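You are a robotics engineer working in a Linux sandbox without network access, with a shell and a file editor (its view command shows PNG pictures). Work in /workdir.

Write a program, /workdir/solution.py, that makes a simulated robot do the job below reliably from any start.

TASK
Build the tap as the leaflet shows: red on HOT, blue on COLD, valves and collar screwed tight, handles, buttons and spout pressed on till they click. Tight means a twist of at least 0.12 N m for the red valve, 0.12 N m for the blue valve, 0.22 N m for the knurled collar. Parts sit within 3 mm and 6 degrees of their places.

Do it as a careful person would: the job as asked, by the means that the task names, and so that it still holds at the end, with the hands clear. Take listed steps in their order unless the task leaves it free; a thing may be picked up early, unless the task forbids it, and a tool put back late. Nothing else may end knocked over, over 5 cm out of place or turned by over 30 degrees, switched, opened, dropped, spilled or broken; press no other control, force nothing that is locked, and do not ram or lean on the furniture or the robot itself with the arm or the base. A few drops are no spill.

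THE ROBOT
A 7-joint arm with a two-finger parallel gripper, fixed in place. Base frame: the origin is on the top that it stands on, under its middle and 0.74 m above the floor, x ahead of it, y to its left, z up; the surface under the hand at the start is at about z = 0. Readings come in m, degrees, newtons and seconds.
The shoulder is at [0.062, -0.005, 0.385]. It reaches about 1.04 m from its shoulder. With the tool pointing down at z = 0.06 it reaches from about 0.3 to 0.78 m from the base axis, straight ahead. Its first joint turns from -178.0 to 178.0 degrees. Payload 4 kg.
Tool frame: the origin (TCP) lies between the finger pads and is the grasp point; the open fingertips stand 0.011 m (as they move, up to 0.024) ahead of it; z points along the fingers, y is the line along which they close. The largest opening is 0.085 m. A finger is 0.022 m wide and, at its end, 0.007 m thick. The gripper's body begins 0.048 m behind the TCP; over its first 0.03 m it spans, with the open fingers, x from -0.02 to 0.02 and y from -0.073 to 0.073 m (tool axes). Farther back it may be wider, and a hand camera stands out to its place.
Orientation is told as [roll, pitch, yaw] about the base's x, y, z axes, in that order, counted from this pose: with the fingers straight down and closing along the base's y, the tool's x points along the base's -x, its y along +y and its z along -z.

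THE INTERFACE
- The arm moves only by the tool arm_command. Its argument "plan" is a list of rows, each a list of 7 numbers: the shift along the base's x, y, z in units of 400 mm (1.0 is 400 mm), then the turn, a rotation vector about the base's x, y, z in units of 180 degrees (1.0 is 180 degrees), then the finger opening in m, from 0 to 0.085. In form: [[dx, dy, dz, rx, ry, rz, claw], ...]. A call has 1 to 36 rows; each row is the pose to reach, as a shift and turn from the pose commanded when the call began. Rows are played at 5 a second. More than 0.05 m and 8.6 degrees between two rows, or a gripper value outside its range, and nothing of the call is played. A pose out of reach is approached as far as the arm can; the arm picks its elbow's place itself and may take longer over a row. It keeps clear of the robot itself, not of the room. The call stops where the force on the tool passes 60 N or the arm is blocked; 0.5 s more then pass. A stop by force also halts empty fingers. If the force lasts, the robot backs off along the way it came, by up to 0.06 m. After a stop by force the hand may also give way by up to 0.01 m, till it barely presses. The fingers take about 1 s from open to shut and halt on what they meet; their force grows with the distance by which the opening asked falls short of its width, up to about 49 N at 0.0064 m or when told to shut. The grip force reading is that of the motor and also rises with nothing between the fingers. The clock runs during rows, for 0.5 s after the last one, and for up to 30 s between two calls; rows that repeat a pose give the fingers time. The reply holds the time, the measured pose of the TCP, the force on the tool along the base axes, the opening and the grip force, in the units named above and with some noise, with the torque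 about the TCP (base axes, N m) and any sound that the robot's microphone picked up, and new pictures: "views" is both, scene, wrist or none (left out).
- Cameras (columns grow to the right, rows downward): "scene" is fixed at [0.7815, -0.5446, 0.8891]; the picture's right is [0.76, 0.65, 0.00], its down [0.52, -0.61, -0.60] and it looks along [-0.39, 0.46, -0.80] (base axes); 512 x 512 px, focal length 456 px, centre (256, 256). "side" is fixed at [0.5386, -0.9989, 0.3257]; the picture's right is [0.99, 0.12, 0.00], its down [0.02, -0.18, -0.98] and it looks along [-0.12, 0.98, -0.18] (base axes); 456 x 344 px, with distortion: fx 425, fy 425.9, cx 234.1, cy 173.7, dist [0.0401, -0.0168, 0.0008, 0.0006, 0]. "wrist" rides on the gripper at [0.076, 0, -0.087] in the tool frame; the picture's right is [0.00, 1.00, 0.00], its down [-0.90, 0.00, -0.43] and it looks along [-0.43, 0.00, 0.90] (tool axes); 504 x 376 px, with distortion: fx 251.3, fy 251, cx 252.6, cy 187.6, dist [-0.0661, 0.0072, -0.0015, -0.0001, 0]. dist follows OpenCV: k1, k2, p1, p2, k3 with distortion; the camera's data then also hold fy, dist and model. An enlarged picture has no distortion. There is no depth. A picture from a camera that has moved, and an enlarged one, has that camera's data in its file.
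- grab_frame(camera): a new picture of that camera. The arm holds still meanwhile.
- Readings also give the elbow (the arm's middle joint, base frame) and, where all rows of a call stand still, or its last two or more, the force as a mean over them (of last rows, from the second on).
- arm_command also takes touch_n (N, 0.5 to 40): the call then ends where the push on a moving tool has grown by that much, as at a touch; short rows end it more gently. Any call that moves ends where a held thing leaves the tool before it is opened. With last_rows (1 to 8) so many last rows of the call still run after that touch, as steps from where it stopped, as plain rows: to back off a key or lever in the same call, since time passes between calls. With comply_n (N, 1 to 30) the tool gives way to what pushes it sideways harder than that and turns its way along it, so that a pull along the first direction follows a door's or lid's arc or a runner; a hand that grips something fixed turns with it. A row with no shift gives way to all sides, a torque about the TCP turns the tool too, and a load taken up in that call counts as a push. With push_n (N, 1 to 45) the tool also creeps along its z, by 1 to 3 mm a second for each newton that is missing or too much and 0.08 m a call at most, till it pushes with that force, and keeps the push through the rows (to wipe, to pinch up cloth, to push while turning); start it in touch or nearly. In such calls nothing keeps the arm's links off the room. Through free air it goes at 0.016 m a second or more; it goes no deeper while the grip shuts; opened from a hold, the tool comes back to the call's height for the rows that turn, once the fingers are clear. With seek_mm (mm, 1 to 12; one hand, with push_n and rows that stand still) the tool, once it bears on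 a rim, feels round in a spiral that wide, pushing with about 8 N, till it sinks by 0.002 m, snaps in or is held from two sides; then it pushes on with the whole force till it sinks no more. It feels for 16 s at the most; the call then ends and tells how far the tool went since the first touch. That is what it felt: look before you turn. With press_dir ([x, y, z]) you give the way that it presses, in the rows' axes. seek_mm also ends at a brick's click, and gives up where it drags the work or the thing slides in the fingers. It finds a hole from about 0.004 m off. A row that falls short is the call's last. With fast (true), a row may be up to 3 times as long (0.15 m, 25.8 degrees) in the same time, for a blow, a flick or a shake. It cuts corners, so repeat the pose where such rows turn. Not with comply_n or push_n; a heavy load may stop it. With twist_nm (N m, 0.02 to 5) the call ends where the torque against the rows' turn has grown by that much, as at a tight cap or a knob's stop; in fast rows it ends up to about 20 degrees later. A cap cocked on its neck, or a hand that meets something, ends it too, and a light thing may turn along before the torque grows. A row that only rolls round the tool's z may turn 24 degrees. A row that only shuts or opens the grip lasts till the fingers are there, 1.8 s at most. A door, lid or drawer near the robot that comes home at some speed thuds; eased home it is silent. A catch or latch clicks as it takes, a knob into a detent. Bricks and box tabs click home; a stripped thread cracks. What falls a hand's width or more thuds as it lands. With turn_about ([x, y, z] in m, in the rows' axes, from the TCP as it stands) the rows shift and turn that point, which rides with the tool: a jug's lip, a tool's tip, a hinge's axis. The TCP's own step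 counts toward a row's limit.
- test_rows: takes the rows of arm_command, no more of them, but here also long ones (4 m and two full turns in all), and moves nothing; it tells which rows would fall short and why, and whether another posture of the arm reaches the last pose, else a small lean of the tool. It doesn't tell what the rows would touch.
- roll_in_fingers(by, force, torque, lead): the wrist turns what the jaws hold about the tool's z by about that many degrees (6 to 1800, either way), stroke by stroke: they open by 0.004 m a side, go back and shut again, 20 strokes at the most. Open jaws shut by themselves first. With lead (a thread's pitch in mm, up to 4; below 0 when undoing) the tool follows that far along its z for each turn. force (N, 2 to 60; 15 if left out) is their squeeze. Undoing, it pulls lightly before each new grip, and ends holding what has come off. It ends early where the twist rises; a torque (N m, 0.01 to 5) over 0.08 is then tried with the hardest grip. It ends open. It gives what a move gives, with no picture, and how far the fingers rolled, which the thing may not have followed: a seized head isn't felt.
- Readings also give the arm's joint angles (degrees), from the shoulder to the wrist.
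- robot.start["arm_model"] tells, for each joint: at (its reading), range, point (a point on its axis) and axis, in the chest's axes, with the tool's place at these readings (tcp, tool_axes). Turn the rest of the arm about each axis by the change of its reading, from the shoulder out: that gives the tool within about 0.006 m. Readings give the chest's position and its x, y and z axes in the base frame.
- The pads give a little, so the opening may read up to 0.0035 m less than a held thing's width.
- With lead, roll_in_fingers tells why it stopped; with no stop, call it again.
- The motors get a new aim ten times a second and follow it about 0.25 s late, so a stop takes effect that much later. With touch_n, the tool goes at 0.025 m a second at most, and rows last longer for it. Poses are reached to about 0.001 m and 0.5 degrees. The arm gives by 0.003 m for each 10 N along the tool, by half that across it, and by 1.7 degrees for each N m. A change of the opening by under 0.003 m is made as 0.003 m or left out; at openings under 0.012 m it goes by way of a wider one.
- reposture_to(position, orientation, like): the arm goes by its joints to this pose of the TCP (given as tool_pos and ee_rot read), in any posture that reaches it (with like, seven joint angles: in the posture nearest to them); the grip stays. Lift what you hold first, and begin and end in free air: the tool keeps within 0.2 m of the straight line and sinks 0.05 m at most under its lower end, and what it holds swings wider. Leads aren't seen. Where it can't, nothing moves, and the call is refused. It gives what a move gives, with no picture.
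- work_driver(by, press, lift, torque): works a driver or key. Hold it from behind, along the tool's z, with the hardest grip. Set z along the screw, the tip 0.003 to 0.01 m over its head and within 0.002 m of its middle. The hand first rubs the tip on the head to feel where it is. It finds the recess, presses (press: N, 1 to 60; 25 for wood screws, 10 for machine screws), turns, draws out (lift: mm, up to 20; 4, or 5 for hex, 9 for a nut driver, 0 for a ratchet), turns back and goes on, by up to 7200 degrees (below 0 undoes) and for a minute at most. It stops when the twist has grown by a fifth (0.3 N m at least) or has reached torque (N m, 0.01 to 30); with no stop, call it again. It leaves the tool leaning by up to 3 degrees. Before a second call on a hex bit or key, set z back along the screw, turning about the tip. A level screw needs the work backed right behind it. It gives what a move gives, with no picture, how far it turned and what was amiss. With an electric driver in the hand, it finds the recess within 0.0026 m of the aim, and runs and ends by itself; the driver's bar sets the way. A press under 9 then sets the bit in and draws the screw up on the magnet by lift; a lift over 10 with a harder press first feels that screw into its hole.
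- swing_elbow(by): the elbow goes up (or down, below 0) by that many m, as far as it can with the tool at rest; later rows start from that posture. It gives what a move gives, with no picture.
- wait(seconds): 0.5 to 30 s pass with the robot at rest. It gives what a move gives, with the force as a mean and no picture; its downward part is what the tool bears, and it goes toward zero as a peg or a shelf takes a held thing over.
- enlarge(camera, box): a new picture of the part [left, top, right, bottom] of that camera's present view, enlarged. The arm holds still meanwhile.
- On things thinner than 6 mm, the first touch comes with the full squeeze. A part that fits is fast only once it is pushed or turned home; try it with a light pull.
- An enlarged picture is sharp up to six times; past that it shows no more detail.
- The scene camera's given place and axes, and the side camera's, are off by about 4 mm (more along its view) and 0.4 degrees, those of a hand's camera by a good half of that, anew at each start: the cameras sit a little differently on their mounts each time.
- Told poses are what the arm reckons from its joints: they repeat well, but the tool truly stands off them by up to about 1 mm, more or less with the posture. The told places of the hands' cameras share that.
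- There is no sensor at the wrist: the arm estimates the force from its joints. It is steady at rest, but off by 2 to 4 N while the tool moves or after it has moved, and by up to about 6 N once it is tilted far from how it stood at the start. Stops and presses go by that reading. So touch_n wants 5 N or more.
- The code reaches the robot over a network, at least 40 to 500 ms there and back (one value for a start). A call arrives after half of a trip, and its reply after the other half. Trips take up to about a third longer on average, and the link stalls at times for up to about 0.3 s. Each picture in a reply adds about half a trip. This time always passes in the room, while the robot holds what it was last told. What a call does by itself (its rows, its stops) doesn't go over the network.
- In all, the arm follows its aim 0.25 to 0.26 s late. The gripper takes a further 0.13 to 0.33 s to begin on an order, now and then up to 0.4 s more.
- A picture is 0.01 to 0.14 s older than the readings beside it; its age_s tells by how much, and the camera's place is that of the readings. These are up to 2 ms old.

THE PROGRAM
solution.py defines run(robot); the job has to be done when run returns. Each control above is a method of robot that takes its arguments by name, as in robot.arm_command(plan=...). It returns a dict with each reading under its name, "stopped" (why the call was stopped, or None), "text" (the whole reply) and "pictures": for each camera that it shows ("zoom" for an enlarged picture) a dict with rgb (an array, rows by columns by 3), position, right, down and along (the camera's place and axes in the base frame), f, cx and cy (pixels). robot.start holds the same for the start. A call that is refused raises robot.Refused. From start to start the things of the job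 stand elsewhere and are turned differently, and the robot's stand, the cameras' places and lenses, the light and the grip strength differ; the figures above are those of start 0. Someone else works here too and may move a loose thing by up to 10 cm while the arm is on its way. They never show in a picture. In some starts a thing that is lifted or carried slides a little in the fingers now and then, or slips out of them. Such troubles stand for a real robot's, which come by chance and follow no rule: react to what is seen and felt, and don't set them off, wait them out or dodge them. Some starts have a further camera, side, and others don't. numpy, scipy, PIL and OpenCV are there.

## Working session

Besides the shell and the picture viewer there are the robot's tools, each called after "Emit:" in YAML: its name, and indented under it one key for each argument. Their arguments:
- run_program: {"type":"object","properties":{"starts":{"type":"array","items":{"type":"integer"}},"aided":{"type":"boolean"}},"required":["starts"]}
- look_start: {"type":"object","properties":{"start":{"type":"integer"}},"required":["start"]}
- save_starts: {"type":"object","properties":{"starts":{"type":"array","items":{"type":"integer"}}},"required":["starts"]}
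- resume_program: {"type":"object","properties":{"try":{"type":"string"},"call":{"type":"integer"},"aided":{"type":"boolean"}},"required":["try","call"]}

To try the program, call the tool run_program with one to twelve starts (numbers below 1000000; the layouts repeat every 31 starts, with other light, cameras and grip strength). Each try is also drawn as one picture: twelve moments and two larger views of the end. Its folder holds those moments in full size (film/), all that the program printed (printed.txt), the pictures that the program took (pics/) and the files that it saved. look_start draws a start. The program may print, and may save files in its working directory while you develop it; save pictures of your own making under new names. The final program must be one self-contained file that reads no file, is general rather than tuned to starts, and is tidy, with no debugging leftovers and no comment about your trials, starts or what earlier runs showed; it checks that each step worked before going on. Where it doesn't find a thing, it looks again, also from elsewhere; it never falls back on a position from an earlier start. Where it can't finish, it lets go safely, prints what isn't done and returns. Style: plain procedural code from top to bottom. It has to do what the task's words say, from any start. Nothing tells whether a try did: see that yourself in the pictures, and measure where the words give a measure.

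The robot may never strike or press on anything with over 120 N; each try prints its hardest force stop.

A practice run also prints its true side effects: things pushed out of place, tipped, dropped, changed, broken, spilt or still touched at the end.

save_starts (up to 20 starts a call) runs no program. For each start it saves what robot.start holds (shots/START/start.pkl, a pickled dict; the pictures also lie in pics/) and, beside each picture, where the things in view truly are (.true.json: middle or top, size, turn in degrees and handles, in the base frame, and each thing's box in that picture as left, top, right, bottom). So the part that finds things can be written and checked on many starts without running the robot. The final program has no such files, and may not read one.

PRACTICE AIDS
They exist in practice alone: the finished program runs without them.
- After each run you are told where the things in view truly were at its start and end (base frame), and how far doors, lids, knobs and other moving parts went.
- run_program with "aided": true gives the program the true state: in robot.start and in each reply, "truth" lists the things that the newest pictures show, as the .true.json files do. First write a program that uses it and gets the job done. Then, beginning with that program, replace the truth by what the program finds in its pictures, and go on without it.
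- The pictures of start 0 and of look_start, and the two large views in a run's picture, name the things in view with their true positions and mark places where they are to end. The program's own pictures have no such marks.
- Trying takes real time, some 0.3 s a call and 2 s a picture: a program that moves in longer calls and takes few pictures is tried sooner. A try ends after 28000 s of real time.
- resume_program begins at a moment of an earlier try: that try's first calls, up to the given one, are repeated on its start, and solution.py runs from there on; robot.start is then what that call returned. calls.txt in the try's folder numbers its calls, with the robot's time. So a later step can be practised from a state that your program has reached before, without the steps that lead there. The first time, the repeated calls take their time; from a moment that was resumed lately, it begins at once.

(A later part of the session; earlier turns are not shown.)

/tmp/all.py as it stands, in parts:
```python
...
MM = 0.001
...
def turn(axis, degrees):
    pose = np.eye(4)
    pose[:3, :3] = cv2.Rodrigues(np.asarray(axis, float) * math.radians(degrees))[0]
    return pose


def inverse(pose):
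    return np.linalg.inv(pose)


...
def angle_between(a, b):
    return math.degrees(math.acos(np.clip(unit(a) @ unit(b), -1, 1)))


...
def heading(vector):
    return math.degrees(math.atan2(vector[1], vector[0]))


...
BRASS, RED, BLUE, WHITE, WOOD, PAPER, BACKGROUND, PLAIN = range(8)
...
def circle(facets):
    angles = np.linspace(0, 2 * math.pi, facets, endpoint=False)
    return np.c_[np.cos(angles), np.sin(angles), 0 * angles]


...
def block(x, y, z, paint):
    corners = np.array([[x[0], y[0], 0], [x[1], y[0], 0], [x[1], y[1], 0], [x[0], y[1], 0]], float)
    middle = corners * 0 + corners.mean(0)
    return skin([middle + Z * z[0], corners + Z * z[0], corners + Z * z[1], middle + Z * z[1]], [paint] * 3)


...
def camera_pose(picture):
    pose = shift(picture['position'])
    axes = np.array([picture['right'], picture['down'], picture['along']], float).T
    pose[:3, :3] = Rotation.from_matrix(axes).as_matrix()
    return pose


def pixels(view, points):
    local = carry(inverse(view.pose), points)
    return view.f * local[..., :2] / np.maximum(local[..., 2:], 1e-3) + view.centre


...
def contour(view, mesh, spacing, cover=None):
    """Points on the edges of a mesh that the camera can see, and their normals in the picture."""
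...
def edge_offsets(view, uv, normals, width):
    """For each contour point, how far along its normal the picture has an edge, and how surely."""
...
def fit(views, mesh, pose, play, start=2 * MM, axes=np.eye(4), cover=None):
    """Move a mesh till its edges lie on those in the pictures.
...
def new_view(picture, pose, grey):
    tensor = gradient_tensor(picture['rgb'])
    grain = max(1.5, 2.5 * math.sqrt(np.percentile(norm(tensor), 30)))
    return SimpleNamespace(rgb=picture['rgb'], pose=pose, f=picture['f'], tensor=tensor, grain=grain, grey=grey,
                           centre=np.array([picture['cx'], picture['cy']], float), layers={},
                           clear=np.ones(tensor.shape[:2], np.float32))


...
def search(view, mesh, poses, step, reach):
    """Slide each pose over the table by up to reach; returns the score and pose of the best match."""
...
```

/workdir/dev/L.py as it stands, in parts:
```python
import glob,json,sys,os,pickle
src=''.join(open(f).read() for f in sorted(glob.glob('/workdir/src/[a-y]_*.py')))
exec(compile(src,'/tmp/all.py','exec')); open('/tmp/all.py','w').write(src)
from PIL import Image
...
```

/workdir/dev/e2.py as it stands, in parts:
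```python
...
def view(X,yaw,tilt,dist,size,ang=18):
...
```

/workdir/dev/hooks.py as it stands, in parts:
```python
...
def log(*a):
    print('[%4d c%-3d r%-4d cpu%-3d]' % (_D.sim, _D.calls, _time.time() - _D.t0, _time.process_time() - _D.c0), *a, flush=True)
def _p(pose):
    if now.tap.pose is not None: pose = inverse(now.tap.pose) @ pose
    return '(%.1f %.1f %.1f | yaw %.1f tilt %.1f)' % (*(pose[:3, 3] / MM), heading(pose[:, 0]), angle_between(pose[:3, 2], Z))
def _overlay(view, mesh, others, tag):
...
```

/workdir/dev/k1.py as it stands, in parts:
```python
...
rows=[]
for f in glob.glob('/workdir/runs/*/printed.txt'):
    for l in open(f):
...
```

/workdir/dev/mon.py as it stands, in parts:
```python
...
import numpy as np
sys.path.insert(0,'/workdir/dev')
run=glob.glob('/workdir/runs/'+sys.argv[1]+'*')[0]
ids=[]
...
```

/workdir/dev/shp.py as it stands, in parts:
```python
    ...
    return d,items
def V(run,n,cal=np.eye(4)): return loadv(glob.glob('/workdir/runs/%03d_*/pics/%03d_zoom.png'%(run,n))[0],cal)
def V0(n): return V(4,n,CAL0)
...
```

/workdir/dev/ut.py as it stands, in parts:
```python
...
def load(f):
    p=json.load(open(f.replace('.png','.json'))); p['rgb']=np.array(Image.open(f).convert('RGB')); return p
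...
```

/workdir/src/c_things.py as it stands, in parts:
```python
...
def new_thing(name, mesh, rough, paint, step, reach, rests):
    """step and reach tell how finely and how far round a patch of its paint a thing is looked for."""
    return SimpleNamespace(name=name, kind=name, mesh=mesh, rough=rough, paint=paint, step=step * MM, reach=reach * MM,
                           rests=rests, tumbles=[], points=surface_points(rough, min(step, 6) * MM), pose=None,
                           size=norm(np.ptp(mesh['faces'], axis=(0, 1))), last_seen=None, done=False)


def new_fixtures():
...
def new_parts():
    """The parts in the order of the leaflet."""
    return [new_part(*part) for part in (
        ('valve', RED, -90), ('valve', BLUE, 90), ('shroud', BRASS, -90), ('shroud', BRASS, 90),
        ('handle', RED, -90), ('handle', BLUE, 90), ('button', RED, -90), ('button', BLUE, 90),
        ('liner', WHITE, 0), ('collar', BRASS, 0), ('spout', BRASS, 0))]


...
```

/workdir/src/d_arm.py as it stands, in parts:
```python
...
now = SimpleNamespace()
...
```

View /tmp/a.png

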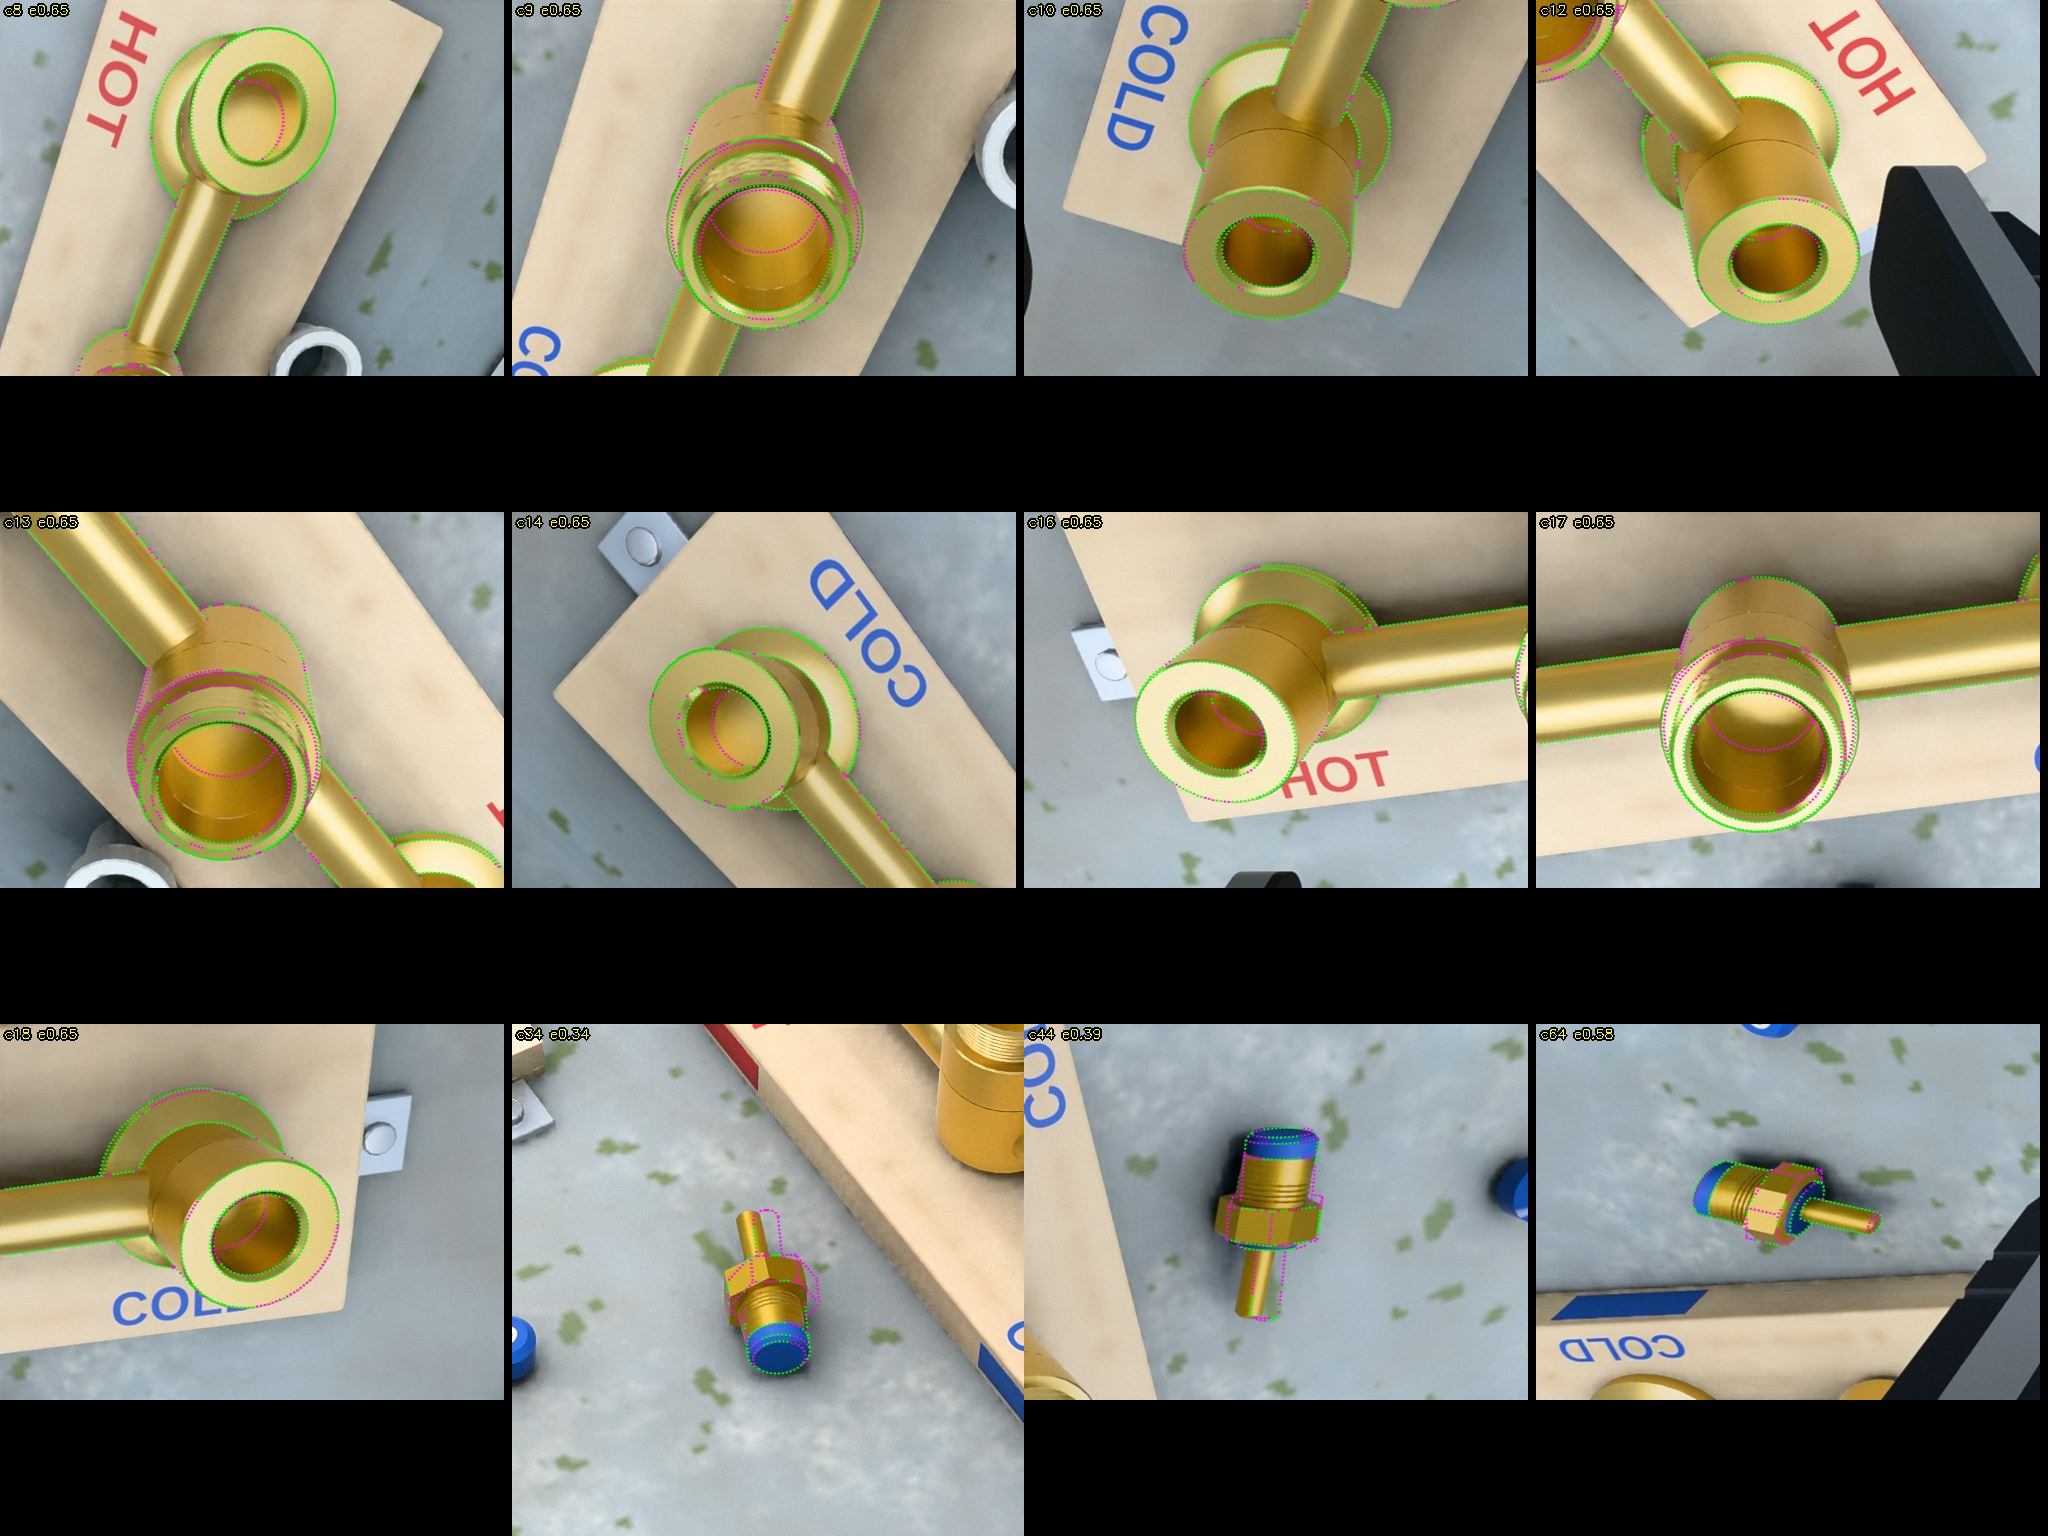

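```bash
cd /workdir; cat > dev/L2.py <<'E'
import glob,json,sys,os,pickle,re,time
sys.path.insert(0,'/workdir/dev')
src=''.join(open(f).read() for f in sorted(glob.glob('/workdir/src/[a-y]_*.py')))
open('/tmp/all.py','w').write(src); exec(compile(src,'/tmp/all.py','exec'))
from PIL import Image
np.set_printoptions(precision=4,suppress=True,linewidth=200)
NOARM=block((0,1),(0,1),(-900,-899),PLAIN)
def rundir(r): return glob.glob('/workdir/runs/'+r+'*')[0]
def loadp(f):
    p=json.load(open(f.replace('.png','.json'))); p['rgb']=np.array(Image.open(f).convert('RGB')); return p
def load_state(r,tag=''):
    f=sorted(glob.glob(rundir(r)+'/state_'+tag+'*'))[0]
    vars(now).update(pickle.load(open(f,'rb')))
    fresh={t.name:t for t in (*new_fixtures(),*new_parts())}
    for t in now.things:
        for k,v in vars(fresh[t.name]).items():
            if k not in ('pose','done','last_seen'): setattr(t,k,v)
def V(r,n,cam=None):
    p=loadp(rundir(r)+'/pics/%03d_zoom.png'%n)
    cam=cam or ('scene' if p['rgb'].shape[0]==512 else 'wrist')
    c=now.cameras[cam]; v=new_view(p,camera_pose(p)@c.fix,c.grey,NOARM); v.camera=cam; return v
def thing(name): return [t for t in now.things if name in t.name][0]
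def overlay(view,meshes,k=1,sp=3,cover=None):
    im=cv2.resize(view.rgb,None,fx=k,fy=k,interpolation=cv2.INTER_CUBIC)
    for m in meshes:
        pts,n=contour(view,m,sp,cover)
        if len(pts)==0: continue
        uv=pixels(view,pts); o,w=edge_offsets(view,uv,n,1.0)
        for (u,v),ww in zip(uv*k,w):
            cv2.circle(im,(int((u-.5)*16),int((v-.5)*16)),8,(0,255,0) if ww>0.4 else (255,0,255),-1,cv2.LINE_AA,4)
    return im
def montage(ims,out='/tmp/a.png',cols=3,labels=None):
    h=max(i.shape[0] for i in ims); w=max(i.shape[1] for i in ims)
    rows=(len(ims)+cols-1)//cols
    M=np.zeros((rows*h,cols*w,3),np.uint8)
    for k,i in enumerate(ims):
        if labels is not None:
            i=np.ascontiguousarray(i).copy(); cv2.putText(i,str(labels[k]),(4,16),0,0.5,(0,0,0),3); cv2.putText(i,str(labels[k]),(4,16),0,0.5,(255,255,0),1)
        M[(k//cols)*h:(k//cols)*h+i.shape[0],(k%cols)*w:(k%cols)*w+i.shape[1]]=i
    Image.fromarray(M).save(out)
def P(pose):
    pose=inverse(now.tap.pose)@pose
    return '(%.1f %.1f %.1f | yaw %.1f tilt %.1f)' % (*(pose[:3, 3] / MM), heading(pose[:, 0]), angle_between(pose[:3, 2], Z))
def likes(r,word):
    out=[]
    for l in open(glob.glob(rundir(r)+'/log.txt')[0] if glob.glob(rundir(r)+'/log.txt') else rundir(r)+'/printed.txt'):
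        m=re.search(r' c(\d+) .* like (\w+) (.*?) ([\d.]+) \(',l)
        if m and word in m[3]: out.append((int(m[1]),m[2],m[3],float(m[4])))
    return out
E
cat > /tmp/m.py <<'E'
exec(open('/workdir/dev/L2.py').read())
for r in ['015_start0','015_start1','015_start2','015_start3']:
    load_state(r)
    for n,cam,name,s in likes(r,'valve'):
        if s<.25: continue
        v=V(r,n); t=thing(name); out=[]
        for ph in range(0,60,10):
            pose,e=fit([v],t.mesh,t.pose@turn(Z,ph),[.003,.003,.001,2,2,2],.002)
            out.append('%.2f'%e)
        print(r,n,cam,name,s,out)
E
ls runs/015_start2/pics | head -5; python /tmp/m.py
```

```text
000_scene.json
000_scene.png
000_side.json
000_side.png
000_wrist.jsonTraceback (most recent call last):
  File "/tmp/m.py", line 6, in <module>
    v=V(r,n); t=thing(name); out=[]
  File "<string>", line 19, in V
  File "<string>", line 10, in loadp
FileNotFoundError: [Errno 2] No such file or directory: '/workdir/runs/015_start0/pics/078_zoom.json'
```

```bash
cd /workdir; ls runs/015_start0/pics | grep png | tr '\n' ' '; echo; ls runs/015_start2/pics | grep png | tr '\n' ' '; head -12 runs/015_start2/calls.txt | cut -c1-200
```

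```text
000_scene.png 000_side.png 000_wrist.png 001_zoom.png 002_zoom.png 003_zoom.png 004_zoom.png 006_zoom.png 007_zoom.png 008_zoom.png 010_zoom.png 011_zoom.png 014_zoom.png 015_zoom.png 016_zoom.png 017_zoom.png 018_zoom.png 019_zoom.png 021_zoom.png 022_zoom.png 023_zoom.png 024_zoom.png 026_zoom.png 027_zoom.png 028_zoom.png 029_zoom.png 032_zoom.png 033_zoom.png 034_zoom.png 035_zoom.png 036_zoom.png 037_zoom.png 039_zoom.png 041_zoom.png 043_zoom.png 044_zoom.png 045_zoom.png 048_zoom.png 049_zoom.png 050_zoom.png 051_zoom.png 052_zoom.png 053_zoom.png 055_zoom.png 056_zoom.png 057_zoom.png 059_zoom.png 060_zoom.png 061_zoom.png 064_zoom.png 065_zoom.png 066_zoom.png 067_zoom.png 070_zoom.png 071_zoom.png 072_zoom.png 075_zoom.png 076_zoom.png 077_zoom.png 080_zoom.png 081_zoom.png 082_zoom.png 083_zoom.png 084_zoom.png 085_zoom.png 086_zoom.png 088_zoom.png 089_zoom.png 090_zoom.png 091_zoom.png 092_zoom.png 093_zoom.png 094_zoom.png 096_zoom.png 097_zoom.png 098_zoom.png 100_zoom.png 102_zoom.png 104_zoom.png 105_zoom.png 
000_scene.png 000_side.png 000_wrist.png 001_zoom.png 002_zoom.png 003_zoom.png 004_zoom.png 005_zoom.png 008_zoom.png 009_zoom.png 010_zoom.png 011_zoom.png 015_zoom.png 016_zoom.png 017_zoom.png 020_zoom.png 021_zoom.png 022_zoom.png 025_zoom.png 026_zoom.png 027_zoom.png 028_zoom.png 029_zoom.png 030_zoom.png 031_zoom.png 033_zoom.png 034_zoom.png 035_zoom.png 036_zoom.png 037_zoom.png 038_zoom.png 039_zoom.png 040_zoom.png 041_zoom.png 042_zoom.png 044_zoom.png 045_zoom.png 046_zoom.png 047_zoom.png 048_zoom.png 050_zoom.png 052_zoom.png 053_zoom.png 054_zoom.png 055_zoom.png 056_zoom.png 057_zoom.png 061_zoom.png 062_zoom.png 066_zoom.png 069_zoom.png 070_zoom.png 071_zoom.png 072_zoom.png 074_zoom.png 075_zoom.png 1 0.5 s enlarge
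2 3.3 s enlarge
3 3.9 s enlarge
4 4.3 s enlarge
5 7.8 s enlarge
6 11.4 s reposture_to
7 11.6 s enlarge
8 12.1 s enlarge
9 12.4 s enlarge
10 12.8 s enlarge
11 19.9 s reposture_to
12 20.1 s enlarge
```

```bash
cd /workdir; python - <<'E'
p='dev/L2.py'; s=open(p).read()
s=s.replace("""    p=loadp(rundir(r)+'/pics/%03d_zoom.png'%n)""","""    calls=[int(l.split()[0]) for l in open(rundir(r)+'/calls.txt') if 'enlarge' in l]
    p=loadp(sorted(glob.glob(rundir(r)+'/pics/*_zoom.png'),key=lambda f:int(os.path.basename(f).split('_')[0]))[calls.index(n)])""")
open(p,'w').write(s)
E
python /tmp/m.py
```

```text
015_start0 78 scene red valve on HOT 0.58 ['0.61', '0.66', '0.69', '0.73', '0.61', '0.60']
015_start0 87 wrist blue valve on COLD 0.59 ['0.59', '0.58', '0.64', '0.77', '0.68', '0.61']
015_start1 33 scene red valve on HOT 0.7 ['0.64', '0.69', '0.71', '0.78', '0.68', '0.67']
015_start1 34 scene blue valve on COLD 0.56 ['0.56', '0.59', '0.70', '0.82', '0.70', '0.62']
015_start2 33 scene red valve on HOT 0.52 ['0.52', '0.56', '0.65', '0.83', '0.65', '0.56']
015_start2 34 scene blue valve on COLD 0.34 ['0.50', '0.55', '0.61', '0.83', '0.64', '0.53']
015_start2 44 wrist blue valve on COLD 0.39 ['0.62', '0.61', '0.69', '0.80', '0.70', '0.62']
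015_start2 48 scene blue valve on COLD 0.31 ['0.50', '0.55', '0.61', '0.83', '0.64', '0.53']
015_start2 53 wrist blue valve on COLD 0.29 ['0.61', '0.66', '0.66', '0.69', '0.68', '0.60']
015_start2 59 wrist blue valve on COLD 0.43 ['0.60', '0.59', '0.67', '0.83', '0.71', '0.59']
015_start2 61 scene blue valve on COLD 0.34 ['0.51', '0.55', '0.60', '0.82', '0.63', '0.53']
015_start2 64 wrist blue valve on COLD 0.58 ['0.56', '0.54', '0.60', '0.77', '0.59', '0.57']
015_start3 33 scene red valve on HOT 0.54 ['0.54', '0.55', '0.60', '0.82', '0.63', '0.54']
015_start3 35 scene blue valve on COLD 0.48 ['0.43', '0.45', '0.57', '0.78', '0.58', '0.47']
```

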